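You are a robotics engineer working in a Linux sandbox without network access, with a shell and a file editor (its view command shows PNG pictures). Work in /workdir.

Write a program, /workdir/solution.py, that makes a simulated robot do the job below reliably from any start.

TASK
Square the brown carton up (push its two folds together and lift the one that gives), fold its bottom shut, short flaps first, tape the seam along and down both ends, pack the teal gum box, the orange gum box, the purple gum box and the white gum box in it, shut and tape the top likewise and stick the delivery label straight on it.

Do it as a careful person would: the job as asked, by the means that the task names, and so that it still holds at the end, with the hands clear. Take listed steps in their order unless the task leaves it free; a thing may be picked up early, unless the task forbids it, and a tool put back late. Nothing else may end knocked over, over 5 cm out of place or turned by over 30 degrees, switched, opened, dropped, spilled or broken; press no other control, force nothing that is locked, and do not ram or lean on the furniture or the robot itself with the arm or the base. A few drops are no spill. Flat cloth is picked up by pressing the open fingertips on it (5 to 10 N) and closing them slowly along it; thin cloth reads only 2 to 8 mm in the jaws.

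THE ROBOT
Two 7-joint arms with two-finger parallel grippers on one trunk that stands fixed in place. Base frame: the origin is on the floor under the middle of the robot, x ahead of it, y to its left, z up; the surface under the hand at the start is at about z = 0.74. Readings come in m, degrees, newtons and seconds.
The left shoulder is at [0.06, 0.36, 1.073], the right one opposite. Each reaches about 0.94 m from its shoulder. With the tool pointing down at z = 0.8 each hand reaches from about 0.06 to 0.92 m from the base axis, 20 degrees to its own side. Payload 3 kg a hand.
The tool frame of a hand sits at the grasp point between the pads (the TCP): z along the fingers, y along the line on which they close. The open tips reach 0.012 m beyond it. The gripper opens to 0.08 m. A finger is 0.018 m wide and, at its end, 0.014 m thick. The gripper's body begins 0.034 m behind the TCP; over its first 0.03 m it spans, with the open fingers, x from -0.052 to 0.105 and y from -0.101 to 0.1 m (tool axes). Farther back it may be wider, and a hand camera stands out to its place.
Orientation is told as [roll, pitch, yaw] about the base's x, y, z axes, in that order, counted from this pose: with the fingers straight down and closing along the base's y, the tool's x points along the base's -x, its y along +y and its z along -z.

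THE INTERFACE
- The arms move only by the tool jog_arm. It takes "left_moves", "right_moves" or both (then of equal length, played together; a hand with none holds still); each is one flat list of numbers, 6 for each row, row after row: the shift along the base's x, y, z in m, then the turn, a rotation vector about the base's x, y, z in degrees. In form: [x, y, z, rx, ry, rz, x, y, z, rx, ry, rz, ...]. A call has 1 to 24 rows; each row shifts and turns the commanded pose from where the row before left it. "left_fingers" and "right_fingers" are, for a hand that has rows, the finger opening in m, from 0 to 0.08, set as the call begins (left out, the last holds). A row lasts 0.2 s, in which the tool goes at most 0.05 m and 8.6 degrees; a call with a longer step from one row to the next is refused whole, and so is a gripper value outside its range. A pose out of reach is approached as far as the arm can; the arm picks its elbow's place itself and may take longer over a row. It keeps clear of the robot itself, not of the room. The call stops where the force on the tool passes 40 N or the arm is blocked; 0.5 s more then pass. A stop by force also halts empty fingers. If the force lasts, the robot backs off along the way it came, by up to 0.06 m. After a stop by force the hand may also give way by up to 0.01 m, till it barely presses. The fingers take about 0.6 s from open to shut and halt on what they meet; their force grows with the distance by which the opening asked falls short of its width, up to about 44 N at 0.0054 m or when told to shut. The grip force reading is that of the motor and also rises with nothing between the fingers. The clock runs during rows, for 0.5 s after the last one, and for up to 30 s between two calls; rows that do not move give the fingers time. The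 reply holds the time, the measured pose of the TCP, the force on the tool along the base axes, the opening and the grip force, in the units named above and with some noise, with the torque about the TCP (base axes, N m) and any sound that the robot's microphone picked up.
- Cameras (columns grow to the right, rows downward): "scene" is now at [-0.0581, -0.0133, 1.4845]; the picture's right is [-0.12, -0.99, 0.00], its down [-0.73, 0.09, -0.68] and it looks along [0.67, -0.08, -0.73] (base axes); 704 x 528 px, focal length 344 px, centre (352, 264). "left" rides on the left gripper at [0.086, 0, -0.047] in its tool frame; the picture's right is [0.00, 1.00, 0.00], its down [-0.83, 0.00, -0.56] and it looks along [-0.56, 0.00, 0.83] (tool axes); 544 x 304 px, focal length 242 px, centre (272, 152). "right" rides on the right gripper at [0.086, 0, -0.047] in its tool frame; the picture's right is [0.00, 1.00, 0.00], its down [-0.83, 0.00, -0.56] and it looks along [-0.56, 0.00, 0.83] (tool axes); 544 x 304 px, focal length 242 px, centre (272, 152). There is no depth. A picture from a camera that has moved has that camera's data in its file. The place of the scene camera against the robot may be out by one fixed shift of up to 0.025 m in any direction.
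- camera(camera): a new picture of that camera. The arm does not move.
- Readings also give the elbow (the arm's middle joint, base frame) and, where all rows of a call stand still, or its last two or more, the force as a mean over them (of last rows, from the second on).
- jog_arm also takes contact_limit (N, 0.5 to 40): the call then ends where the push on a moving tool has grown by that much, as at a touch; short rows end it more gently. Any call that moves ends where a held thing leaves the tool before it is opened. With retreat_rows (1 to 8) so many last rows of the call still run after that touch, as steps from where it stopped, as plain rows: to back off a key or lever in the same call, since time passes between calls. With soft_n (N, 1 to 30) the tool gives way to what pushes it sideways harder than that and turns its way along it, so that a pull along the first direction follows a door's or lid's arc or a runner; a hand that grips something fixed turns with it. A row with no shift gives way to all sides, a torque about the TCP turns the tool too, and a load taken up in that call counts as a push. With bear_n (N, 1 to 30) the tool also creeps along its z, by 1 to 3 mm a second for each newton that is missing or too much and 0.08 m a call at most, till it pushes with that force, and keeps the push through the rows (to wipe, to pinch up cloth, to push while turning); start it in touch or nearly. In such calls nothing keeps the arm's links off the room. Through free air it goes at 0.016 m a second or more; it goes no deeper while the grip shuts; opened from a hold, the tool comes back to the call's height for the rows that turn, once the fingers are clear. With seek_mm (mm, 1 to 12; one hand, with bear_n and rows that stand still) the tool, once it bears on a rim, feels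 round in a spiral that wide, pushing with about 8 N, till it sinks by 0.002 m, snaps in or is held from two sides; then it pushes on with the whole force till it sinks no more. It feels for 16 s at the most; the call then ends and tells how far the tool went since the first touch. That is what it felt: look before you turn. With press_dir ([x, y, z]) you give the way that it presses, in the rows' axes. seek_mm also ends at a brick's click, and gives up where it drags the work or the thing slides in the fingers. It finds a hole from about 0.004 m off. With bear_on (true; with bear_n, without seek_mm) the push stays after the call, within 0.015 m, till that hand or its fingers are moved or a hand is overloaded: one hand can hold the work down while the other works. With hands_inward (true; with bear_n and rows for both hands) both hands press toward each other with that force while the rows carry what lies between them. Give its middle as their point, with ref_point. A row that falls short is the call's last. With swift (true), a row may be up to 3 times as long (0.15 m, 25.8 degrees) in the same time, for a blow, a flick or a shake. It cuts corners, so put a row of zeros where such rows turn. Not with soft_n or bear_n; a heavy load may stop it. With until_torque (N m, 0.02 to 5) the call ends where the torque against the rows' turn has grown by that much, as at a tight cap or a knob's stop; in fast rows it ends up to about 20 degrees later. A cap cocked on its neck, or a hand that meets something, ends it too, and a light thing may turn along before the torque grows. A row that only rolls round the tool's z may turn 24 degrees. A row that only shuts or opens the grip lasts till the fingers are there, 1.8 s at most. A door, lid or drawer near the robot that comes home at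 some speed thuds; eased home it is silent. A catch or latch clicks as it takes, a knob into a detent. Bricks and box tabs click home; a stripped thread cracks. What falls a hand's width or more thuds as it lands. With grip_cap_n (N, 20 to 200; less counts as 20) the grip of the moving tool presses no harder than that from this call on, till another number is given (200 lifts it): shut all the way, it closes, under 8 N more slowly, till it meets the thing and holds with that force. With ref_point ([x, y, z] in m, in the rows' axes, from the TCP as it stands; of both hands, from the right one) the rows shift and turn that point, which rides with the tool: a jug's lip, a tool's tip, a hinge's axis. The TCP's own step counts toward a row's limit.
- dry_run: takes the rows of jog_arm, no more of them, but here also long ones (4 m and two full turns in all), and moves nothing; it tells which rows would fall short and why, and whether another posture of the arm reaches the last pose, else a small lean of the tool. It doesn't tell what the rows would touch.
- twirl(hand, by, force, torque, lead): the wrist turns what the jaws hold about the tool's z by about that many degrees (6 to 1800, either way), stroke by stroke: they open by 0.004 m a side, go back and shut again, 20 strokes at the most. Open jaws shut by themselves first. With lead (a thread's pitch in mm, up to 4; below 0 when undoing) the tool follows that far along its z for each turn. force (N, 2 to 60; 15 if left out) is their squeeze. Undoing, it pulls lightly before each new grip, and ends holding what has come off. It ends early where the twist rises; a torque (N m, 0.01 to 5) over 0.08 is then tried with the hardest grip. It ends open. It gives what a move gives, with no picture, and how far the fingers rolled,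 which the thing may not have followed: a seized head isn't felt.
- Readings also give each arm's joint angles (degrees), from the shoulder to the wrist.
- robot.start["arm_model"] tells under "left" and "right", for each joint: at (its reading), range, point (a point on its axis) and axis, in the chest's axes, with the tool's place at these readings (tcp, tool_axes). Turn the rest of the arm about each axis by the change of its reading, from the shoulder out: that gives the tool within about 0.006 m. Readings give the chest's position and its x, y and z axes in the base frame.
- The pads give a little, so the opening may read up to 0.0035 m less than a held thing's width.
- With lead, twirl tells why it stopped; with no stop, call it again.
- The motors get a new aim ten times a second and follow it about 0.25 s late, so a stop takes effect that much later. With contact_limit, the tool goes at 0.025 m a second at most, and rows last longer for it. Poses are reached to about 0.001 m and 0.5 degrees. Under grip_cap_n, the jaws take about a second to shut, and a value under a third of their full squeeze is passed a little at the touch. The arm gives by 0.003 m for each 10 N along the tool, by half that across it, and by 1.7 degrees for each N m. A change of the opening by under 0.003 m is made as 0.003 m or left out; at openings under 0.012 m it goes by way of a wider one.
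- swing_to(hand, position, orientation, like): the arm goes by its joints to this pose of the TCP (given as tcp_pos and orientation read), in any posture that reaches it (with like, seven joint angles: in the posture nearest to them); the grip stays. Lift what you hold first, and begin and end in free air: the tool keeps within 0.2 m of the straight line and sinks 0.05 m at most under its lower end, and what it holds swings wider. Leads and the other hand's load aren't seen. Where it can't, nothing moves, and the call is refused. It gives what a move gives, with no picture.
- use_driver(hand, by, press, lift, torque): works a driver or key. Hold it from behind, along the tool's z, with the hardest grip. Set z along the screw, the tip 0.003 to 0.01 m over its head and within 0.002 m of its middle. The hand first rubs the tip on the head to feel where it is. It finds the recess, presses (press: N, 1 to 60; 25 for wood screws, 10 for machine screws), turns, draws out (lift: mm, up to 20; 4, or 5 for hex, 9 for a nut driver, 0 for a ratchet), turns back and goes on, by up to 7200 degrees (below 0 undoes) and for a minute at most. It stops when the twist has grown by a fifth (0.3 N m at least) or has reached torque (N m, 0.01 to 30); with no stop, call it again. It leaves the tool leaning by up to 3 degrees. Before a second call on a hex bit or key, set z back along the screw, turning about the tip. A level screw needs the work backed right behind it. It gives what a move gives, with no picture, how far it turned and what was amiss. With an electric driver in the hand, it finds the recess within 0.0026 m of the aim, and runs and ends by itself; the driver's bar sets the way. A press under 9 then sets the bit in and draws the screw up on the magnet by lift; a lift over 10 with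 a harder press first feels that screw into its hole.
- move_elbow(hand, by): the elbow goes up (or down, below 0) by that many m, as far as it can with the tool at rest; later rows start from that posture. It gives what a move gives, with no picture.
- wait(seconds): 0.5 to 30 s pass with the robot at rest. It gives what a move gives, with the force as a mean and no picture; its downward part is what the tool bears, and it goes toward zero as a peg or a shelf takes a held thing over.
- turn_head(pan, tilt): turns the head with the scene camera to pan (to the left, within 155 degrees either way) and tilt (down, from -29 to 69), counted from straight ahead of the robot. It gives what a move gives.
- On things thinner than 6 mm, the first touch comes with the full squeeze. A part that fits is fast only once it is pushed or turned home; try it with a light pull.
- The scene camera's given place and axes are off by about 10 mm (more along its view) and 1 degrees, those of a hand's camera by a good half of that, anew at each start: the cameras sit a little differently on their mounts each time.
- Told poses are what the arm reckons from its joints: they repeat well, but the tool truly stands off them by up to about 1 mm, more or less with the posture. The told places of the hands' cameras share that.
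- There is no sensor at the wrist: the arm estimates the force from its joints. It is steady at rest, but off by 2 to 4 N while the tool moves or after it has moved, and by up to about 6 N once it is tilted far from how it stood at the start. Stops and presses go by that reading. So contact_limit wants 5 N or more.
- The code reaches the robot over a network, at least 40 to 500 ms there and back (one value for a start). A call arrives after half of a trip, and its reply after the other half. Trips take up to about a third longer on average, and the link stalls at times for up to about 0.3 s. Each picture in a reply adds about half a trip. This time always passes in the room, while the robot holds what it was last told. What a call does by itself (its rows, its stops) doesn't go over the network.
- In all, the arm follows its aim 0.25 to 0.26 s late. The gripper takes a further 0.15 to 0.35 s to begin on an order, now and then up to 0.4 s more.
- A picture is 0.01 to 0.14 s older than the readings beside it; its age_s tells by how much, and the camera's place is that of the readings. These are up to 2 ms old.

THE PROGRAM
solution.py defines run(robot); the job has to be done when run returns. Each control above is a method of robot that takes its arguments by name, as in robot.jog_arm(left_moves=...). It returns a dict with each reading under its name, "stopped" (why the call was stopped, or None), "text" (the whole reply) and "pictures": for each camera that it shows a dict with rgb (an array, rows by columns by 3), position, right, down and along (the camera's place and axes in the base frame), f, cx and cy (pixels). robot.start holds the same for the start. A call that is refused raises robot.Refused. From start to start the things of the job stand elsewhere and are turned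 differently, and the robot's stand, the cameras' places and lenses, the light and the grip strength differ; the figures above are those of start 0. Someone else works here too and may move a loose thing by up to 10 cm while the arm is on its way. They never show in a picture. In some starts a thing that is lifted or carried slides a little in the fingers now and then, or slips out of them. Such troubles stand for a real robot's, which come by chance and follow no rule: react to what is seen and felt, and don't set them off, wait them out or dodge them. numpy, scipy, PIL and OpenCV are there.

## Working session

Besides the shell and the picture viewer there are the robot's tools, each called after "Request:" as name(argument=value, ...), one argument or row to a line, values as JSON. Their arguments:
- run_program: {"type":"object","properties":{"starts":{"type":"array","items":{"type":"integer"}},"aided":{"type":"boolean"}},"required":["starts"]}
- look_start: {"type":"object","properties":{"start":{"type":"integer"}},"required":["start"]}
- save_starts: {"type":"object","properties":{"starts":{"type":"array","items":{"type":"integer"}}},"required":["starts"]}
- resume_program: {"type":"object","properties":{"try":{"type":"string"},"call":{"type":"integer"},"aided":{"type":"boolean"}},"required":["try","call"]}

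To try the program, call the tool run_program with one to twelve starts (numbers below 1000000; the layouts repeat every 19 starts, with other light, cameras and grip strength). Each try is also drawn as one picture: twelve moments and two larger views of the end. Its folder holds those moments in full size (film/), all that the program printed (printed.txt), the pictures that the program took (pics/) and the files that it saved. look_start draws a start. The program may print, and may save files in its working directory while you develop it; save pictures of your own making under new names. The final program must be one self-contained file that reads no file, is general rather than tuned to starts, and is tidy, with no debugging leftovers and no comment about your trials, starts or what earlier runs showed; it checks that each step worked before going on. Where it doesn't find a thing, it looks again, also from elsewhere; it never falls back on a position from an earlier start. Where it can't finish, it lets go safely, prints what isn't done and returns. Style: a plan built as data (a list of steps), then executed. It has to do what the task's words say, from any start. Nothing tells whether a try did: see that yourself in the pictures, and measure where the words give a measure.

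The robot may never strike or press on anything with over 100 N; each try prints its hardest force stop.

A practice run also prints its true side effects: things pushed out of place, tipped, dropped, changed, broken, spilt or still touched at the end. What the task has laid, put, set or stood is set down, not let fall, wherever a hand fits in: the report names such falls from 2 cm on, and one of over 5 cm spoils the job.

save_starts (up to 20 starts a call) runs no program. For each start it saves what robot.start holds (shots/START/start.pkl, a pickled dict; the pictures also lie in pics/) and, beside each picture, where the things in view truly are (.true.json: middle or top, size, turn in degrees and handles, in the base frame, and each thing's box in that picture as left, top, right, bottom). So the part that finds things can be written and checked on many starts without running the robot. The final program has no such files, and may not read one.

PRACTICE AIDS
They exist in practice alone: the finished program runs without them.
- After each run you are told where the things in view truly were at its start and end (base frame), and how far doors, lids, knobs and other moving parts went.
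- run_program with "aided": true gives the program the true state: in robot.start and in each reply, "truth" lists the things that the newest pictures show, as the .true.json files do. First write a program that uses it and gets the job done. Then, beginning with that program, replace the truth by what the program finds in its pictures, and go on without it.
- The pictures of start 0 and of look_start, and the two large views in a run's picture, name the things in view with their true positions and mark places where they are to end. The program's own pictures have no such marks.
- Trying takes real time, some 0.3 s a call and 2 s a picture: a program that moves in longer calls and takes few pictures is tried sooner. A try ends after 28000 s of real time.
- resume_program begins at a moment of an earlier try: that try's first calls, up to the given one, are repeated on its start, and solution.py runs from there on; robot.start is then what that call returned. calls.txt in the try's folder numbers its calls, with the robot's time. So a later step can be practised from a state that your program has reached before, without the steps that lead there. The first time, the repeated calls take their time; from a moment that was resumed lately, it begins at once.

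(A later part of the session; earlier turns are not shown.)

```bash
cd /workdir/src; cat p0_head.py p1_view.py p2_models.py
```

```text
"""Make up a carton, pack four gum boxes in it, tape it and label it."""
from copy import copy
from itertools import combinations, product

import cv2
import numpy as np
from scipy import ndimage
from scipy.optimize import least_squares, minimize
from scipy.spatial.transform import Rotation

TABLE = 0.74
X, Y, Z = np.eye(3)
HANDS = ('left', 'right')
SIDE = {'left': 1, 'right': -1}


class Trouble(Exception):
    """A step did not have the effect that it should have."""


# ---------------------------------------------------------------- geometry
# A pose is a pair (point, axes). Angles are in degrees, lengths in m.

def vec(*values):
    return np.array(values, float)


def unit(v):
    return np.asarray(v, float) / np.linalg.norm(v)


def cos(angle):
    return np.cos(np.radians(angle))


def sin(angle):
    return np.sin(np.radians(angle))


def wrap(angle, period=360):
    return (angle + period / 2) % period - period / 2


def heading(yaw):
    return vec(cos(yaw), sin(yaw), 0)


def bearing(v):
    return np.degrees(np.arctan2(v[1], v[0]))


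def rot(axis, angle):
    return Rotation.from_rotvec(unit(axis) * angle, degrees=True).as_matrix()


def frame(z, x):
    z = unit(z)
    x = unit(x - z * (x @ z))
    return np.column_stack([x, np.cross(z, x), z])


def down(yaw):
    """Tool axes with the fingers straight down and the camera looking along yaw."""
    return frame(-Z, -heading(yaw))


def lean(out, angle):
    """Tool axes with the camera on the side `out` and the wrist leaning that way."""
    return frame(-Z * cos(angle) - out * sin(angle), out)


def at(point, axes, x=0.0, y=0.0, z=0.012):
    """The pose that brings the tool's point (x, y, z), a fingertip by default, to `point`."""
    return point - axes @ vec(x, y, z), axes


def shifted(pose, by):
    return pose[0] + by, pose[1]


def raised(pose, height):
    return shifted(pose, Z * height)


def turned(pose, pivot, turn, new_pivot):
    return new_pivot + turn @ (pose[0] - pivot), turn @ pose[1]


def on_table(x, y):
    return vec(x, y, TABLE)


def corners(xs, ys, zs):
    return np.array(list(product(xs, ys, zs)), float)


def placed(points, place):
    """Points of a thing's own frame in the base frame; place is (x, y, yaw) on the table."""
    c, s = cos(place[2]), sin(place[2])
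    return points @ np.array([[c, s, 0], [-s, c, 0], [0, 0, 1]]) + on_table(*place[:2])


# ---------------------------------------------------------------- pictures

CELL = 0.004
GRID = np.stack(np.meshgrid(np.arange(0.2, 1.05, CELL), np.arange(-0.8, 0.8, CELL), TABLE, indexing='ij'), -1)[:, :, 0]


def colour_masks(rgb, clear):
    """Sort the pixels by colour, taken against the bench and carton, which fill most of a picture."""
    light = np.log(cv2.GaussianBlur(rgb.astype(np.float32), (0, 0), 1) + 8)
    red, blue = light[..., 0] - light[..., 1], light[..., 2] - light[..., 1]
    brown = (clear > 0) & (red > 0.08) & (blue < -0.15)
    brown = brown if brown.mean() > 0.1 else clear > 0
    red, blue, level = (a - np.median(a[brown]) for a in (red, blue, light.mean(2)))
    grey = (blue > 0.18) & (abs(red + 0.24) < 0.2)
    masks = {'teal': (red < -0.55) & (blue < 0.45), 'orange': blue < -0.55, 'purple': (blue > 0.7) & (red > 0.15),
             'white': grey & (level > 0.15), 'grey': grey, 'dark': grey & (level < -0.1),
             'red': (red > 0.45) & (blue < 0.55), 'tape': (blue < -0.14) & (red > 0.05)}
    return {name: mask * clear for name, mask in masks.items()}


class View:
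    """One picture of a hand camera, with the maps of edge directions that shapes are laid on."""

    def __init__(self, picture, hand, tool, opening, mount):
        self.hand = hand
        self.rgb = np.asarray(picture['rgb'], np.uint8)
        self.f = picture['f']
        self.middle = vec(picture['cx'] - 0.5, picture['cy'] - 0.5)
        told = np.column_stack([picture[k] for k in ('right', 'down', 'along')])
        self.told = np.asarray(picture['position'], float), Rotation.from_matrix(told).as_matrix()
        self.correct(mount)
        self.clear = np.ones(self.rgb.shape[:2], np.float32)
        for side in (1, -1):
            finger = np.vstack([corners((-0.012, 0.012), (-0.002, 0.018), (0.014,)),
                                corners((-0.014, 0.014), (-0.002, 0.032), (-0.025,))])
            finger = (finger + Y * opening / 2) * (1, side, 1) @ tool[1].T + tool[0]
            cv2.fillConvexPoly(self.clear, cv2.convexHull(np.int32(self.pixels(finger))), 0)
        self.colours = colour_masks(self.rgb, self.clear)
        light = cv2.GaussianBlur(np.log(self.rgb.astype(np.float32) + 25), (0, 0), 0.8)
        gx, gy = cv2.Sobel(light, cv2.CV_32F, 1, 0), cv2.Sobel(light, cv2.CV_32F, 0, 1)
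        tensor = np.dstack([(gx * gx - gy * gy).sum(2), (2 * gx * gy).sum(2), (gx * gx + gy * gy).sum(2)])
        grain = np.median(tensor[..., 2])
        broad, sharp = (cv2.GaussianBlur(tensor, (0, 0), blur) for blur in (1.2, 0.7))
        broad = broad[..., :2] / (broad[..., 2:] + 3 * grain) * self.clear[..., None]
        sharp = sharp[..., :2] / np.sqrt(sharp[..., 2:] + 3 * grain) * self.clear[..., None]
        self.edges = {'coarse': cv2.GaussianBlur(broad, (0, 0), 2.5), 'plain': broad,
                      'fine': sharp / (np.sqrt(grain) * 8 + np.linalg.norm(sharp, axis=2, keepdims=True))}

    def correct(self, mount):
        """Apply the shift and turn by which the camera sits off its told place."""
        eye, axes = self.told
        self.eye = eye + axes @ mount[:3]
        self.axes = axes @ Rotation.from_rotvec(mount[3:]).as_matrix()

    def pixels(self, points):
        local = (points - self.eye) @ self.axes
        return self.middle + self.f * local[..., :2] / np.maximum(local[..., 2:], 1e-3)

    def rays(self, pixels):
        local = np.column_stack([(pixels - self.middle) / self.f, np.ones(len(pixels))])
        return local @ self.axes.T / np.linalg.norm(local, axis=1, keepdims=True)

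    def sample(self, image, points):
        """Values of an image at a 2D array of points; zero outside the picture."""
        where = np.float32(self.pixels(points))
        return cv2.remap(image, where[..., 0], where[..., 1], cv2.INTER_LINEAR)

    def relative(self, pose):
        """The same picture, with the frame `pose` taking the place of the table's."""
        other = copy(self)
        other.eye, other.axes = (self.eye - pose[0]) @ pose[1] + Z * TABLE, pose[1].T @ self.axes
        return other

    def agreement(self, points, tangents, detail):
        """How well the picture's edges run along the tangents at these points, from -1 to 1."""
        found = self.sample(self.edges[detail], points)
        dx, dy = np.moveaxis(self.pixels(points + 0.001 * tangents) - self.pixels(points), -1, 0)
        return (found[..., 0] * (dy * dy - dx * dx) - found[..., 1] * 2 * dx * dy) / (dx * dx + dy * dy + 1e-9)


def share(views, colour, points):
    """For each point, the share of the views that show this colour there; nan where none sees it."""
    points = np.array(points, ndmin=3)
    seen = sum(view.sample(view.clear, points) for view in views)
    hits = sum(view.sample(view.colours[colour], points) for view in views)
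    return np.where(seen > 0.5, hits / np.maximum(seen, 0.5), np.nan)


def coverage(views, colour, points):
    """How much of a patch shows this colour; zero if it is mostly out of sight."""
    found = share(views, colour, points)
    return np.nanmean(found) if np.isnan(found).mean() < 0.6 else 0.0


def blobs(views, colour, height, width):
    """Middles of patches of about this width and colour that lie at this height, best first."""
    found = np.nan_to_num(share(views, colour, GRID + Z * height))
    inner, outer = (ndimage.uniform_filter(found, round(k * width / CELL)) for k in (0.8, 2.5))
    score = inner - outer
    peaks = (score == ndimage.maximum_filter(score, 15)) & (score > 0.15)
    return GRID[peaks][np.argsort(-score[peaks])]


def calibrate(views):
    """Find how each hand camera truly sits: lines of sight to one feature have to meet."""
    sift = cv2.SIFT_create(contrastThreshold=0.02)
    features = []
    for view in views:
        keys, marks = sift.detectAndCompute(cv2.cvtColor(view.rgb, cv2.COLOR_RGB2GRAY), np.uint8(view.clear))
        if len(keys) > 2:
            features.append((view, np.array([key.pt for key in keys]) - 0.25, marks))
    pairs = []
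    for (a, in_a, marks_a), (b, in_b, marks_b) in combinations(features, 2):
        nearest = cv2.BFMatcher().knnMatch(marks_a, marks_b, k=2)
        good = [m for m, second in nearest if m.distance < 0.8 * second.distance]
        pairs.append((a, in_a[[m.queryIdx for m in good]], b, in_b[[m.trainIdx for m in good]]))
    spread = vec(0.004, 0.004, 0.008, 0.008, 0.008, 0.008)

    def misses(guess):
        for view in views:
            view.correct(guess.reshape(2, 6)[HANDS.index(view.hand)] * spread)
        gaps, heights = [], []
        for a, in_a, b, in_b in pairs:
            ray_a, ray_b, base = a.rays(in_a), b.rays(in_b), b.eye - a.eye
            normal = np.cross(ray_a, ray_b)
            square = (normal ** 2).sum(1) + 1e-9
            reach = (np.cross(base, ray_b) * normal).sum(1) / square
            gaps.append(normal @ base / np.sqrt(square) * a.f / np.maximum(reach, 0.2))
            heights.append(a.eye[2] + reach * ray_a[:, 2] - TABLE)
        return np.concatenate(gaps), np.concatenate(heights)

    guess = np.zeros(12)
    for gate in (16, 4, 1.5):
        gaps, heights = misses(guess)
        keep = (abs(gaps) < gate) & (heights > -0.04) & (heights < 0.2)
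        guess = least_squares(lambda g: np.r_[misses(g)[0][keep], 0.4 * g], guess,
                              loss='cauchy', f_scale=gate / 3).x
    misses(guess)
    return dict(zip(HANDS, guess.reshape(2, 6) * spread))


# ---------------------------------------------------------------- shapes

def panel(corner, a, b):
    return np.array([corner, a, b], float)


def border(plate):
    o, a, b = plate
    return [(o, o + a), (o + a, o + a + b), (o + a + b, o + b), (o + b, o)]


def cuboid(xs, ys, zs):
    o, (a, b, c) = vec(xs[0], ys[0], zs[0]), np.diag([np.ptp(xs), np.ptp(ys), np.ptp(zs)])
    return [panel(o + c, a, b), panel(o, a, c), panel(o + b, a, c), panel(o, b, c), panel(o + a, b, c)]


def ring(x, y, z, radius):
    points = [vec(x, y, z) + radius * heading(a) for a in range(0, 361, 15)]
    return list(zip(points, points[1:]))


class Shape:
    """Opaque panels and the lines that a picture should show, in the thing's own frame."""

    def __init__(self, panels=(), lines=None, spacing=0.008):
        self.panels = np.array(panels).reshape(-1, 3, 3)
        if lines is None:
            lines = [line for plate in panels for line in border(plate)]
        points, tangents = [], []
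        for a, b in {tuple(np.round(np.add(a, b), 4)): (np.array(a), np.array(b)) for a, b in lines}.values():
            count = max(1, round(np.linalg.norm(b - a) / spacing))
            points += [a + (b - a) * (i + 0.5) / count for i in range(count)]
            tangents += [unit(b - a)] * count
        self.points, self.tangents = np.array(points), np.array(tangents)

    def seen_from(self, view, place):
        """Which of the points no panel hides."""
        sight = (view.eye - on_table(*place[:2])) @ rot(Z, place[2]) - self.points
        seen = np.ones(len(sight), bool)
        for o, a, b in self.panels:
            local = np.linalg.inv(np.column_stack([a, b, unit(np.cross(a, b))])).T
            start, way = (self.points - o) @ local, sight @ local
            share = -start[:, 2] / (way[:, 2] + 1e-12)
            hit = start[:, :2] + share[:, None] * way[:, :2]
            seen &= ~((share > 0.012) & (hit > -0.002).all(1) & (hit < 1.002).all(1))
        return seen

    def match(self, views, place, detail='plain', shifts=np.zeros((1, 3)), seen=None):
        """Mean agreement with the pictures at `place`, once for each shift from there."""
        total, count = 0, 0
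        for view, mask in zip(views, seen or [self.seen_from(view, place) for view in views]):
            if mask.any():
                points = placed(self.points[mask], place) + shifts[:, None]
                total += view.agreement(points, self.tangents[mask] @ rot(Z, place[2]).T, detail).sum(1)
                count += view.sample(view.clear, points).sum(1).clip(0.6 * mask.sum())
        return total / np.maximum(count, 1) + np.zeros(len(shifts))

    def refine(self, views, place):
        for detail in ('coarse', 'fine'):
            seen = [self.seen_from(view, place) for view in views]
            steps = np.vstack([np.zeros(3), np.diag([0.003, 0.003, 2])])
            place = minimize(lambda p: -self.match(views, p, detail, seen=seen)[0], place, method='Nelder-Mead',
                             options=dict(initial_simplex=place + steps, xatol=0.01, fatol=1e-4)).x
        return place

    def search(self, views, near, reach, turn, stride=0.008):
        """The best place within `reach` and `turn` of `near`, and its match."""
        grid = np.arange(-reach, reach + 1e-6, stride)
        shifts = corners(grid, grid, (0,))
        trials = []
        for yaw in near[2] + np.linspace(-turn, turn, int(turn / 2.5) + 1):
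            scores = self.match(views, (*near[:2], yaw), 'coarse', shifts)
            trials.append((scores.max(), (*(near[:2] + shifts[scores.argmax(), :2]), yaw)))
        places = [self.refine(views, vec(*place)) for _, place in sorted(trials)[-3:]]
        scores = [self.match(views, place)[0] for place in places]
        return places[np.argmax(scores)], max(scores)


# ---------------------------------------------------------------- the things of the job

HALF_LENGTH, HALF_WIDTH = 0.097, 0.0645     # to the middle of the carton's walls
BOARD, FLAP = 0.004, 0.0635
ON_LEGS, UPRIGHT = 0.1595, 0.098            # height of the upper long creases
BOX_RESTS = ((0.07, 0.045, 0.036), (0.07, 0.036, 0.045), (0.045, 0.036, 0.07))
GUN_GRIP, GUN_ROLLER = vec(-0.081, -0.028, 0.029), vec(0.1055, -0.06, 0.029)    # from the roll's axis
LABEL_HEIGHT, LABEL_TAB, LABEL_PANEL = 0.075, 0.026, 0.054


def flat_carton():
    """The folded carton; x starts in the middle of the lower long wall and runs to the fold that gives."""
    lines = []
    for x0, x1, z0, z1, crease in ((-0.094, 0.028, 0.008, 0.012, 0.043), (0.032, 0.219, 0.012, 0.008, 0.047)):
        lines += [((x0, y, z0), (x1, y, z1)) for y in (crease, -crease, crease + FLAP, -crease - FLAP)]
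    lines += [((x, -0.11, 0.006), (x, 0.11, 0.006)) for x in (-0.094, 0.22)]
    lines += [((x, s * 0.048, 0.01), (x, s * 0.108, 0.01)) for x in (0.028, 0.03, 0.032) for s in (1, -1)]
    return Shape(lines=lines, spacing=0.012)


def carton(upper=(0, 0), lower=(0, 0), corner=87, tilt=np.eye(3)):
    """The squared carton, x along it. upper and lower tell how far the (short, long) flaps are folded in."""
    long, short = X * HALF_LENGTH, heading(corner) * HALF_WIDTH
    panels = []
    for kind, (middle, half, crease) in enumerate(((long, short, 0.044), (short, long, 0.048))):
        for side in (1, -1):
            inward = unit(np.cross(Z, half))
            inward *= -np.sign(inward @ middle) * side
            panels.append(panel(side * middle - half - Z * crease, 2 * half, 2 * crease * Z))
            flap = half - unit(half) * 0.003
            for end, angle in ((Z, upper[kind]), (-Z, lower[kind])):
                panels.append(panel(side * middle - flap + end * crease, 2 * flap,
                                    FLAP * (end * cos(angle) + inward * sin(angle))))
    panels = np.array(panels) @ tilt.T
    panels[:, 0, 2] -= np.min([border(plate) for plate in panels], axis=(0, 1, 2))[2] - BOARD / 4
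    return Shape(panels, spacing=0.014)


def gum_box(size, base=0.0):
    sides = cuboid((-size[0] / 2, size[0] / 2), (-size[1] / 2, size[1] / 2), (base, base + size[2]))
    return Shape(sides[:1] if base else sides, spacing=0.005)


def tape_gun():
    handle = border(panel((-0.187, -0.0365, 0.043), X * 0.125, Y * 0.018))
    return Shape(lines=handle + ring(0, 0, 0.053, 0.054)[::2] + ring(0, 0, 0.053, 0.038)[::2]
                 + ring(*GUN_ROLLER[:2], 0.054, 0.0115)[::2], spacing=0.006)


def label(height):
    return Shape([panel((-0.04, -0.025, height), X * 0.08, Y * 0.05)], spacing=0.004)


def patch(xs, ys, zs):
    """Points spread over a rectangle or block."""
    return corners(*(np.unique(np.linspace(*np.broadcast_to(span, 2), 7)) for span in (xs, ys, zs)))


def best_views(views, point, count=3):
    """The nearest of the views that show the surroundings of a point."""
    around = patch((-0.03, 0.03), (-0.03, 0.03), 0)[None] + point
    good = [view for view in views if view.sample(view.clear, around).mean() > 0.7]
    return sorted(good, key=lambda view: np.linalg.norm(view.eye - point))[:count]


def find_box(views, colour, skip=lambda point: False):
    """Place and size of the gum box of this colour on the bench, or None."""
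    spots = [spot for spot in blobs(views, colour, 0.036, 0.045) if not skip(spot)][:3]
    best, enough = None, 0.4
    for size, spot in product(BOX_RESTS, spots):
        near = best_views(views, spot + Z * 0.036)
        if near and enough < 0.62:
            place, match = gum_box(size).search(near, vec(*spot[:2], 0), 0.02, 90, 0.005)
            top = placed(patch((-0.4, 0.4), (-0.4, 0.4), 1) * size, place)
            if match > enough and coverage(near, colour, top) > 0.4:
                best, enough = (place, size), match
    return best


def find_gun(views):
    for spot in blobs(views, 'red', 0.053, 0.07)[:2]:
        near = best_views(views, spot + Z * 0.053)
        if near:
            place, match = tape_gun().search(near, vec(*spot[:2], 0), 0.012, 180, 0.004)
            if match > 0.5 and coverage(near, 'red', placed(patch((-0.15, -0.07), -0.028, 0.045), place)) > 0.6:
                return place
    return None


def find_label(views):
    """Place of the label on its feeder, x pointing into the feeder, or None."""
    for spot in blobs(views, 'white', LABEL_HEIGHT, 0.05)[:6]:
        near = best_views(views, spot + Z * LABEL_HEIGHT)
        if near:
            place, match = label(LABEL_HEIGHT).search(near, vec(*spot[:2], 0), 0.025, 90, 0.005)
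            beside = np.vstack([patch((0, 0.04), (s * 0.032, s * 0.05), LABEL_HEIGHT) for s in (1, -1)])
            if match > 0.7 and coverage(near, 'dark', placed(beside, place)) > 0.7:
                return place
    return None


def standing_ground(views, boxes):
    """Distance from each cell of the bench to the feeder, leaflet and devices; below zero within them."""
    seen, hits = np.zeros((2, *GRID.shape[:2]))
    for view in views:
        clear = view.clear.copy()
        for place, size in boxes:
            outline = view.pixels(placed(corners((-0.55, 0.55), (-0.55, 0.55), (0, 1.05)) * size, place))
            cv2.fillConvexPoly(clear, cv2.convexHull(np.int32(outline)), 0)
        seen += view.sample(clear, GRID)
        hits += view.sample(view.colours['grey'] * clear, GRID)
    taken = (hits > 0.7 * seen) & (seen > 0.5) & (GRID[..., 0] > 0.55)
    taken = ndimage.binary_opening(ndimage.binary_closing(taken, iterations=2), np.ones((7, 7)))
    taken = np.maximum.accumulate(taken, axis=0)
    return CELL * (ndimage.distance_transform_edt(~taken) - ndimage.distance_transform_edt(taken))
```

```bash
cd /workdir/dev; cat base.py e8.py e9.py e11.py e12.py
```

```text
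import numpy as np, cv2, json, pickle
from scipy.spatial.transform import Rotation as Rot
R0 = np.diag([-1.0, 1.0, -1.0])
def A(*a): return np.array(a, float)
def rpy(r, p, y): return Rot.from_euler('xyz', [r, p, y], degrees=True).as_matrix() @ R0
def to_rpy(R): return Rot.from_matrix(R @ R0.T).as_euler('xyz', degrees=True)
def rot(axis, deg):
    axis = np.array(axis, float); return Rot.from_rotvec(axis / np.linalg.norm(axis) * np.radians(deg)).as_matrix()
def unit(v): v = np.array(v, float); return v / np.linalg.norm(v)
def frame(z, x):
    z = unit(z); x = unit(np.array(x, float) - z * np.dot(x, z)); return np.column_stack([x, np.cross(z, x), z])
np.set_printoptions(precision=4, suppress=True, linewidth=160)
def log(*a):
    with open('log.txt', 'a') as f: print(*a, file=f)
class Bot:
    def __init__(s, robot):
        s.r = robot; s.last = robot.start; s.cmd = {h: s.pose(h) for h in ('left', 'right')}
    def pose(s, h):
        return np.array(s.last[h + '_tcp_pos']), rpy(*s.last[h + '_orientation'])
    def rows(s, h, pts, step=0.04, turn=7.5):
        p, R = s.cmd[h]; segs = []
        for q, Q in pts:
            q = p if q is None else np.array(q, float); Q = R if Q is None else Q
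            rv = Rot.from_matrix(Q @ R.T).as_rotvec(degrees=True)
            n = max(1, int(np.ceil(max(np.linalg.norm(q - p) / step, np.linalg.norm(rv) / turn))))
            segs.append((np.r_[q - p, rv], n)); p, R = q, Q
        return segs
    def go(s, left=None, right=None, step=0.04, turn=7.5, lf=None, rf=None, hold=0, **kw):
        segs = {h: s.rows(h, pts if isinstance(pts, list) else [pts], step, turn) for h, pts in (('left', left), ('right', right)) if pts is not None}
        out = {h: [] for h in segs}
        for i in range(max(len(v) for v in segs.values())):
            n = max(v[i][1] for v in segs.values() if i < len(v))
            for h, v in segs.items():
                out[h] += [v[i][0] / n if i < len(v) else np.zeros(6)] * n
        for h in out: out[h] += [np.zeros(6)] * hold
        N = len(next(iter(out.values())))
        for k in range(0, N, 24):
            a = {h + '_moves': [float(x) for x in np.ravel(v[k:k + 24])] for h, v in out.items()}
            if lf is not None: a['left_fingers'] = lf
            if rf is not None: a['right_fingers'] = rf
            s.last = s.r.jog_arm(**a, **kw)
            for h, v in out.items():
                p, R = s.cmd[h]
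                for r in v[k:k + 24]: p = p + r[:3]; R = Rot.from_rotvec(r[3:], degrees=True).as_matrix() @ R
                s.cmd[h] = (p, R)
                if 'bear_n' in kw or 'soft_n' in kw or (h + ' hand out of reach') in s.last['text']: s.cmd[h] = s.pose(h)
            for l in s.last['text'].split('\n'):
                if 'out of reach' in l or 'sound' in l: log('  !', l[:200])
            if s.last['stopped']:
                for h in out: s.cmd[h] = s.pose(h)
                if 'changed by as much' not in s.last['stopped']: log('STOPPED', s.last['stopped'][:110])
                break
        return s.last
    def show(s, tag=''):
        L = s.last
        log(tag, 't=%.0f' % L['time'], *['| %s %s e=%s F=%s w=%.0f' % (h[0], np.round(np.array(L[h + '_tcp_pos']) * 1000).astype(int).tolist(), np.round((np.array(L[h + '_tcp_pos']) - s.cmd[h][0]) * 1000).astype(int).tolist(), np.round(L[h + '_contact_force']).astype(int).tolist(), L[h + '_opening'] * 1000) for h in ('left', 'right')])
    def pic(s, cam, name=None):
        r = s.r.camera(camera=cam); P = r['pictures'][cam]
        s.truth = r.get('truth')
        if name: pickle.dump((P, s.truth), open(name + '.pkl', 'wb')); cv2.imwrite(name + '.png', P['rgb'][..., ::-1])
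        return P
def cam_pose(eye, target, up=(0, 0, 1), flip=False):
    """tool pose that puts the hand camera at eye looking at target; image down is towards up (natural pose)"""
    al = unit(np.array(target, float) - eye); dn = unit(np.array(up, float) - al * np.dot(up, al))
    if flip: dn = -dn
    C = np.column_stack([np.cross(dn, al), dn, al])
    T = np.column_stack([[0, 1, 0], [-0.8272, 0, -0.5619], [-0.5619, 0, 0.8272]])
    R = Rot.from_matrix(C @ T.T).as_matrix()
    return np.array(eye, float) - R @ A(0.086, 0, -0.047), R
Z = A(0, 0, 1)
def truth(b, cams=('scene',), name=None, quiet=False):
    T = {}
    for c in cams:
        b.pic(c, name and name + '_' + c)
        for t in b.truth or []: T[t['name']] = t
    if not quiet:
        s = []
        for n, t in T.items():
            if 'carton' in n:
                n = n.replace('brown carton', '').strip() or 'C'
                n = ''.join(w[0] for w in n.split())
                s.append('%s=%s' % (n, t['now']) if 'now' in t else '%s%s yaw %s tilt %s' % (n, t.get('centre', t.get('top')), t.get('yaw'), t.get('tilt')))
        log('   T', name or '', ' '.join(sorted(s)))
    return T
def dirn(a): return A(np.cos(np.radians(a)), np.sin(np.radians(a)), 0)
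def lean(out, t):
    """camera outward, wrist leaning outward by t"""
    t = np.radians(t); return frame(-Z*np.cos(t) - out*np.sin(t), out)
def at(pt, R, tip=(-0.009, 0, 0.012)): return (pt - R @ np.array(tip), R)
def split(h, R):
    ax = np.cross(-Z, R[:, 2]); s = np.linalg.norm(ax); tilt = ax / s * np.arctan2(s, -R[2, 2]) if s > 1e-6 else np.zeros(3)
    U = Rot.from_rotvec(-tilt).as_matrix() @ R
    yaw = np.degrees(np.arctan2(-U[1, 0], -U[0, 0])); mid = 60 if h == 'right' else -60
    return tilt, (yaw - mid + 180) % 360 - 180 + mid
def via(b, h, goal, n=6):
    (p, R), (q, Q) = b.cmd[h], goal; (t0, y0), (t1, y1) = split(h, R), split(h, Q)
    return [(p + (q - p)*f, Rot.from_rotvec(t0 + (t1 - t0)*f).as_matrix() @ rpy(0, 0, y0 + (y1 - y0)*f)) for f in np.arange(1, n + 1)/n]
def fly(b, left=None, right=None, **kw):
    return b.go(left=left and via(b, 'left', left), right=right and via(b, 'right', right), step=0.049, turn=8.5, **kw)
def up(pose, dz): return (pose[0] + Z*dz, pose[1])
def turned(pose, pivot, Q, to=None): return ((pivot if to is None else to) + Q @ (pose[0] - pivot), Q @ pose[1])
def square(b, c, ex):
    L = lambda x, z, t=15: at(c + ex*x + Z*z, lean(-ex, t))
    Rr = lambda x, z, t=15: at(c + ex*x + Z*z, lean(ex, t))
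    def arc(th, r=0.0, dx=0.0, t=15):
        a = np.radians(th); return Rr(0.095 + dx + (0.125 - r)*np.cos(a), 0.0045 + (0.125 - r)*np.sin(a), t)
    fly(b, left=L(-0.11, 0.15), right=Rr(0.235, 0.15), lf=0.05, rf=0.05)
    b.go(left=L(-0.11, 0.025), right=Rr(0.235, 0.025))
    b.go(left=L(-0.11, 0.0048), right=Rr(0.235, 0.0087), step=0.005)
    b.go(left=L(-0.089, 0.0048), right=Rr(0.215, 0.0087), step=0.004); b.show()
    b.go(right=[arc(th, 0.003, -0.003) for th in (8, 14, 20)], step=0.005); b.show('20')
    b.go(right=[arc(th, 0.003, -0.003) for th in (30, 40)], step=0.008); b.show('40')
    b.go(right=[arc(th, 0.002, -0.003) for th in (50, 60, 70)], left=[L(-0.09, 0.0062, 21), L(-0.09, 0.0078, 27), L(-0.09, 0.009, 32)], step=0.008)
    b.go(right=[arc(th, r, -0.002) for th, r in ((76, 0.004), (82, 0.007))], step=0.008); b.show('82')
    b.go(left=[L(-0.11, 0.012, 32), L(-0.22, 0.10, 32)], step=0.02)
    for th, r in ((90, 0.006), (100, 0.005), (110, 0.004), (120, 0.003), (130, 0.002), (135, 0.002), (130, 0.002), (120, 0.002), (110, 0.002), (100, 0.002), (90, 0.002)):
        b.go(right=arc(th, r, -0.002), step=0.008, hold=2); b.show('th=%d' % th)

    b.go(right=arc(90, -0.05), step=0.01)
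    return truth(b, ('scene',), 'sq')
def roll(b, u0, grip, centre, u1, to, sign, r0, half=0.099):
    """hug the end walls at grip, turn by 90 deg about u"""
    H = {h: turned(at(grip + u0*s*half, lean(u0*s, 45)), grip, rot(u0, -sign*r0)) for h, s in (('left', 1), ('right', -1))}
    off = lambda P, u, d, dz=0: dict(left=(P['left'][0] + u*d + Z*dz, P['left'][1]), right=(P['right'][0] - u*d + Z*dz, P['right'][1]))
    fly(b, **off(H, u0, 0.04, 0.12), lf=0.04, rf=0.04); b.go(**off(H, u0, 0.02)); b.show('beside')
    b.go(**off(H, u0, -0.004), step=0.005, hold=2); b.show('hug')
    H = off(H, u0, -0.004); yaw = np.degrees(np.arctan2(np.cross(u0, u1)[2], u0 @ u1))
    path = {h: [up(H[h], 0.02)] + [turned(H[h], centre, rot(Z, yaw*f) @ rot(u0, sign*90*f), centre + (to - centre)*f + Z*(0.02 + 0.03*np.sin(np.pi*f))) for f in np.arange(1, 13)/12] for h in H}
    b.go(**path, step=0.02, turn=6); b.show('turned')
    E = {h: up(path[h][-1], -0.02) for h in H}
    b.go(**E, step=0.005, hold=2); b.show('down'); truth(b, ('scene',), 'rolled')
    b.go(**off(E, u1, 0.03), step=0.01); b.go(**off(E, u1, 0.05, 0.12))
def short_flaps(b, c, u, H, top=135):
    w = np.cross(Z, u)
    def P(s, al, rho, out=0.0):
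        n = u*s; a = np.radians(al); t = np.radians(12)
        R = frame(-Z*np.cos(t) - n*np.sin(t), w); inward = -np.sign(R[:, 1] @ n)
        pt = c + n*(0.097 + out) + Z*(H - 0.004) + rho*(-n*np.sin(a) + Z*np.cos(a)) + 0.002*(n*np.cos(a) + Z*np.sin(a))
        return at(pt, R, (0, inward*(0.054 if al < 78 else 0.040), 0.012))
    both = lambda L: dict(left=[P(1, *a) for a in L], right=[P(-1, *a) for a in L])
    fly(b, left=up(P(1, 0, 0.045, 0.025), 0.06), right=up(P(-1, 0, 0.045, 0.025), 0.06), lf=0.08, rf=0.08)
    b.go(**both([(0, 0.045, 0.025)])); b.show('short')
    for L in ([(0, 0.045), (15, 0.045), (30, 0.044), (45, 0.042)], [(60, 0.040), (75, 0.038), (90, 0.024)], [(105, 0.025), (120, 0.026)], [(top, 0.028)]):
        b.go(**both(L), step=0.008, hold=2); b.show('short %d' % L[-1][0]); truth(b, ('scene', 'left'), 's%d' % L[-1][0])
    b.go(**both([(110, 0.025), (80, 0.025)]), step=0.006); b.go(left=up(b.cmd['left'], 0.1), right=up(b.cmd['right'], 0.1))
    truth(b, ('scene', 'left', 'right'), 'short')
def long_flaps(b, c, u, H):
    w = np.cross(Z, u)
    def P(s, al, rho, out=0.0):
        n = w*s; a = np.radians(al)
        return at(c + n*(0.0645 + out) + Z*H + rho*(-n*np.sin(a) + Z*np.cos(a)) + 0.002*(n*np.cos(a) + Z*np.sin(a)), lean(n, 40), (-0.009 if al < 50 else 0.009, 0, 0.012))
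    both = lambda L: dict(left=[P(1, *a) for a in L], right=[P(-1, *a) for a in L])
    fly(b, left=up(P(1, 0, 0.045, 0.04), 0.09), right=up(P(-1, 0, 0.045, 0.04), 0.09), lf=0.05, rf=0.05)
    b.go(**both([(0, 0.045, 0.02)])); b.show('long')
    for L in ([(0, 0.045), (15, 0.045), (30, 0.044), (45, 0.042)], [(60, 0.026), (75, 0.026)], [(92, 0.026)]):
        b.go(**both(L), step=0.008, hold=2); b.show('long %d' % L[-1][0]); truth(b, ('scene', 'left'), 'l%d' % L[-1][0])
    b.go(**both([(60, 0.03), (30, 0.04, 0.02)]), step=0.008); b.go(left=up(b.cmd['left'], 0.1), right=up(b.cmd['right'], 0.1))
    truth(b, ('scene', 'left', 'right'), 'long')
WORK = A(0.48, -0.16, 0.74); U = dirn(40)
def gun_R(d, lean_):
    """gun axes, travelling along d, handle leaning along d by lean_"""
    gz = np.cross(Z, d); gx = rot(gz, lean_) @ -Z
    return np.column_stack([gx, np.cross(gz, gx), gz])
ROLLER = A(0.1415, -0.0505, 0.0); GRIP = A(-0.045, -0.0186, 0.0); GT = lean(A(-1,0,0), 0)
def gtool(rc, Rg): return (rc + Rg @ (GRIP - ROLLER), Rg @ GT)
def hug(b, u0, grip, Q, to, r0=0, ln=60, half=0.099, lift=0.03):
    """hug the end walls at grip, turn by rotvec Q about grip, which goes to `to`"""
    H = {h: turned(at(grip + u0*s*half, lean(-u0*s, -ln), (0.009, 0, 0.012)), grip, rot(u0, -r0)) for h, s in (('left', 1), ('right', -1))}
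    off = lambda P, u, d, dz=0: dict(left=(P['left'][0] + u*d + Z*dz, P['left'][1]), right=(P['right'][0] - u*d + Z*dz, P['right'][1]))
    fly(b, **off(H, u0, 0.04, 0.12), lf=0.04, rf=0.04); b.go(**off(H, u0, 0.02)); b.show('beside')
    b.go(**off(H, u0, -0.004), step=0.005, hold=2); b.show('hug')
    H = off(H, u0, -0.004); M = lambda f: Q(f)
    path = {h: [up(H[h], 0.015)] + [turned(H[h], grip, M(f), grip + (to - grip)*f + Z*(0.015 + lift*np.sin(np.pi*f))) for f in np.arange(1, 13)/12] for h in H}
    b.go(**path, step=0.02, turn=8); b.show('turned')
    E = {h: up(path[h][-1], -0.015) for h in H}; u1 = M(1) @ u0
    b.go(**E, step=0.005, hold=2); b.show('down')
    b.go(**off(E, u1, 0.03), step=0.01); b.go(**off(E, u1, 0.06, 0.1)); b.go(**{h: (None, rot(u1, -90) @ E[h][1]) for h in E}); truth(b, ('scene',), 'hugged')
def hold_pose(c, d, H, s, t=15):
    return at(c + d*s + Z*H, lean(d, t))
def tape_path(c, d, H, s0=-0.099, s1=0.099, drop=0.05, l0=-25, l1=52):
    r = 0.012; P = []
    for z in (-drop, -drop/2, 0): P.append((s0 - r, z, l0, A(1, 0)))
    for a in (30, 60, 90): P.append((s0 - r*np.cos(np.radians(a)), r*np.sin(np.radians(a)), l0, A(np.cos(np.radians(a)), -np.sin(np.radians(a)))))
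    for f in np.arange(1, 11)/10: P.append((s0 + (s1 - s0)*f, r, l0 + (l1 - l0)*max(0, (f - 0.3)/0.7), A(0, -1)))
    for a in (30, 60, 90): P.append((s1 + r*np.sin(np.radians(a)), r*np.cos(np.radians(a)), l1, A(-np.sin(np.radians(a)), -np.cos(np.radians(a)))))
    for z in (-drop/2, -drop): P.append((s1 + r, z, l1, A(-1, 0)))
    return lambda i, press=(0.004, 0.003): gtool(c + d*(P[i][0] + P[i][3][0]*press[0]) + Z*(H + P[i][1] + P[i][3][1]*press[1]), gun_R(d, P[i][2]))
def carry(b, c0, u0, c1, u1, H):
    def P(c, u, dz=0):
        w = np.cross(Z, u); return (c + w*0.0645 + Z*(H + 0.045 + dz), frame(-Z, u))
    fly(b, left=P(c0, u0, 0.08), lf=0.04, right=(A(0.45, -0.42, 1.1), rpy(0,0,0))); b.go(left=P(c0, u0), step=0.02); b.go(left=P(c0, u0), lf=0.0, hold=4); b.show('pinch')
    b.go(left=P(c0, u0, 0.025), step=0.01); fly(b, left=P(c1, u1, 0.025)); b.go(left=P(c1, u1), step=0.006, hold=2)
    b.go(left=P(c1, u1), lf=0.04, hold=3); b.go(left=P(c1, u1, 0.08)); truth(b, ('scene', 'left'), 'carried')
def short_pose(c, u, H, s, al, rho, out=0.0, t=12, tilt=14):
    w = np.cross(Z, u); n = u*s; a = np.radians(al); t = np.radians(t)
    R = rot(u, tilt) @ frame(-Z*np.cos(t) - n*np.sin(t), w); inward = -np.sign(R[:, 1] @ n)
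    pt = c + n*(0.097 + out) + Z*(H - 0.004) + rho*(-n*np.sin(a) + Z*np.cos(a)) + 0.002*(n*np.cos(a) + Z*np.sin(a))
    return at(pt, R, (0, inward*(0.054 if al < 78 else 0.040), 0.012))
def long_pose(c, u, H, s, al, rho, out=0.0, t=55, along=0.0):
    n = np.cross(Z, u)*s; a = np.radians(al)
    return at(c + u*along + n*(0.0645 + out) + Z*H + rho*(-n*np.sin(a) + Z*np.cos(a)) + 0.002*(n*np.cos(a) + Z*np.sin(a)), lean(n, t), (-0.009 if al < 90 - t else 0.009, 0, 0.012))
def short_over(b, c, u, H):
    P = lambda *a: short_pose(c, u, H, *a)
    both = lambda L: dict(left=[P(1, *a) for a in L], right=[P(-1, *a) for a in L])
    fly(b, left=up(P(1, 0, 0.045, 0.025), 0.06), right=up(P(-1, 0, 0.045, 0.025), 0.06), lf=0.08, rf=0.08)
    b.go(**both([(0, 0.045, 0.025)]))
    b.go(**both([(0, 0.045), (15, 0.045), (30, 0.044), (45, 0.042), (60, 0.040), (75, 0.038), (90, 0.024), (105, 0.025), (120, 0.026), (135, 0.028), (145, 0.029, 0, 6), (153, 0.03, 0, 0)]), step=0.008, hold=2)
    b.show('over'); truth(b); b.r.wait(seconds=7)
    b.go(**both([(140, 0.028), (110, 0.025), (80, 0.025)]), step=0.006); b.go(left=up(b.cmd['left'], 0.1), right=up(b.cmd['right'], 0.1))
    return truth(b, ('scene',), 'short')
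def long_fold(b, c, u, H, t=40):
    Q = lambda s, *a: long_pose(c, u, H, s, *a[:2], a[2] if len(a) > 2 else 0, t)
    both = lambda L: dict(left=[Q(1, *a) for a in L], right=[Q(-1, *a) for a in L])
    fly(b, left=up(Q(1, 0, 0.045, 0.04), 0.09), right=up(Q(-1, 0, 0.045, 0.04), 0.09), lf=0.05, rf=0.05)
    b.go(**both([(0, 0.045, 0.02)])); b.show('long')
    for L in ([(0, 0.045), (15, 0.045)], [(30, 0.044), (45, 0.042)], [(60, 0.030), (75, 0.028)], [(92, 0.028)]):
        b.go(**both(L), step=0.008, hold=2); b.show('long %d' % L[-1][0]); truth(b, ('scene',), 'l%d' % L[-1][0])
    b.r.wait(seconds=7); b.last = b.r.wait(seconds=0.5); b.show('dwelt')
    b.go(**both([(75, 0.028), (60, 0.03), (40, 0.04, 0.01)]), step=0.008); b.go(left=up(b.cmd['left'], 0.1), right=up(b.cmd['right'], 0.1))
    return truth(b, ('scene', 'left', 'right'), 'long')
def take_gun(b, T):
    g = [t for n, t in T.items() if 'tape' in n][0]; log(g)
    Rg = rot(Z, g['yaw']); c = A(*g['centre']); c[2] = 0.769
    P = (c + Rg @ GRIP, Rg @ GT)
    fly(b, right=up(P, 0.12), rf=0.06); b.go(right=P, step=0.02); b.go(right=P, rf=0.0, hold=4); b.show('gun')
    b.go(right=up(P, 0.25), step=0.03); b.show('lifted')
    return P
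def take_gun(b):
    fly(b, right=cam_pose(A(0.62,-0.5,1.05), A(0.62,-0.5,0.74), up=(1,0,0)))
    g = truth(b, ('right',), quiet=True)['red tape gun']; log(g['centre'], g['yaw'])
    Rg = rot(Z, g['yaw']); c = A(*g['centre']); c[2] = 0.769
    P = (c + Rg @ GRIP, Rg @ GT)
    fly(b, right=up(P, 0.12), rf=0.06); b.go(right=P, step=0.02); b.go(right=P, rf=0.0, hold=4); b.show('gun')
    b.go(right=up(P, 0.25), step=0.03); b.show('lifted')
    return P
def G(c, d, H, s, z, ln): return gtool(c + d*s + Z*(H + z), gun_R(d, ln))
def gshow(b, d, tag):
    L = b.last; F = A(*L['right_contact_force']); T = A(*L['right_wrist_torque'])
    log(tag, 't=%.0f Fd=%.1f Fz=%.1f tq=%.2f w=%.1f | lF=%s' % (L['time'], F @ d, F[2], T @ np.cross(Z, d), L['right_opening']*1e3, np.round(L['left_contact_force']).astype(int).tolist()))
```

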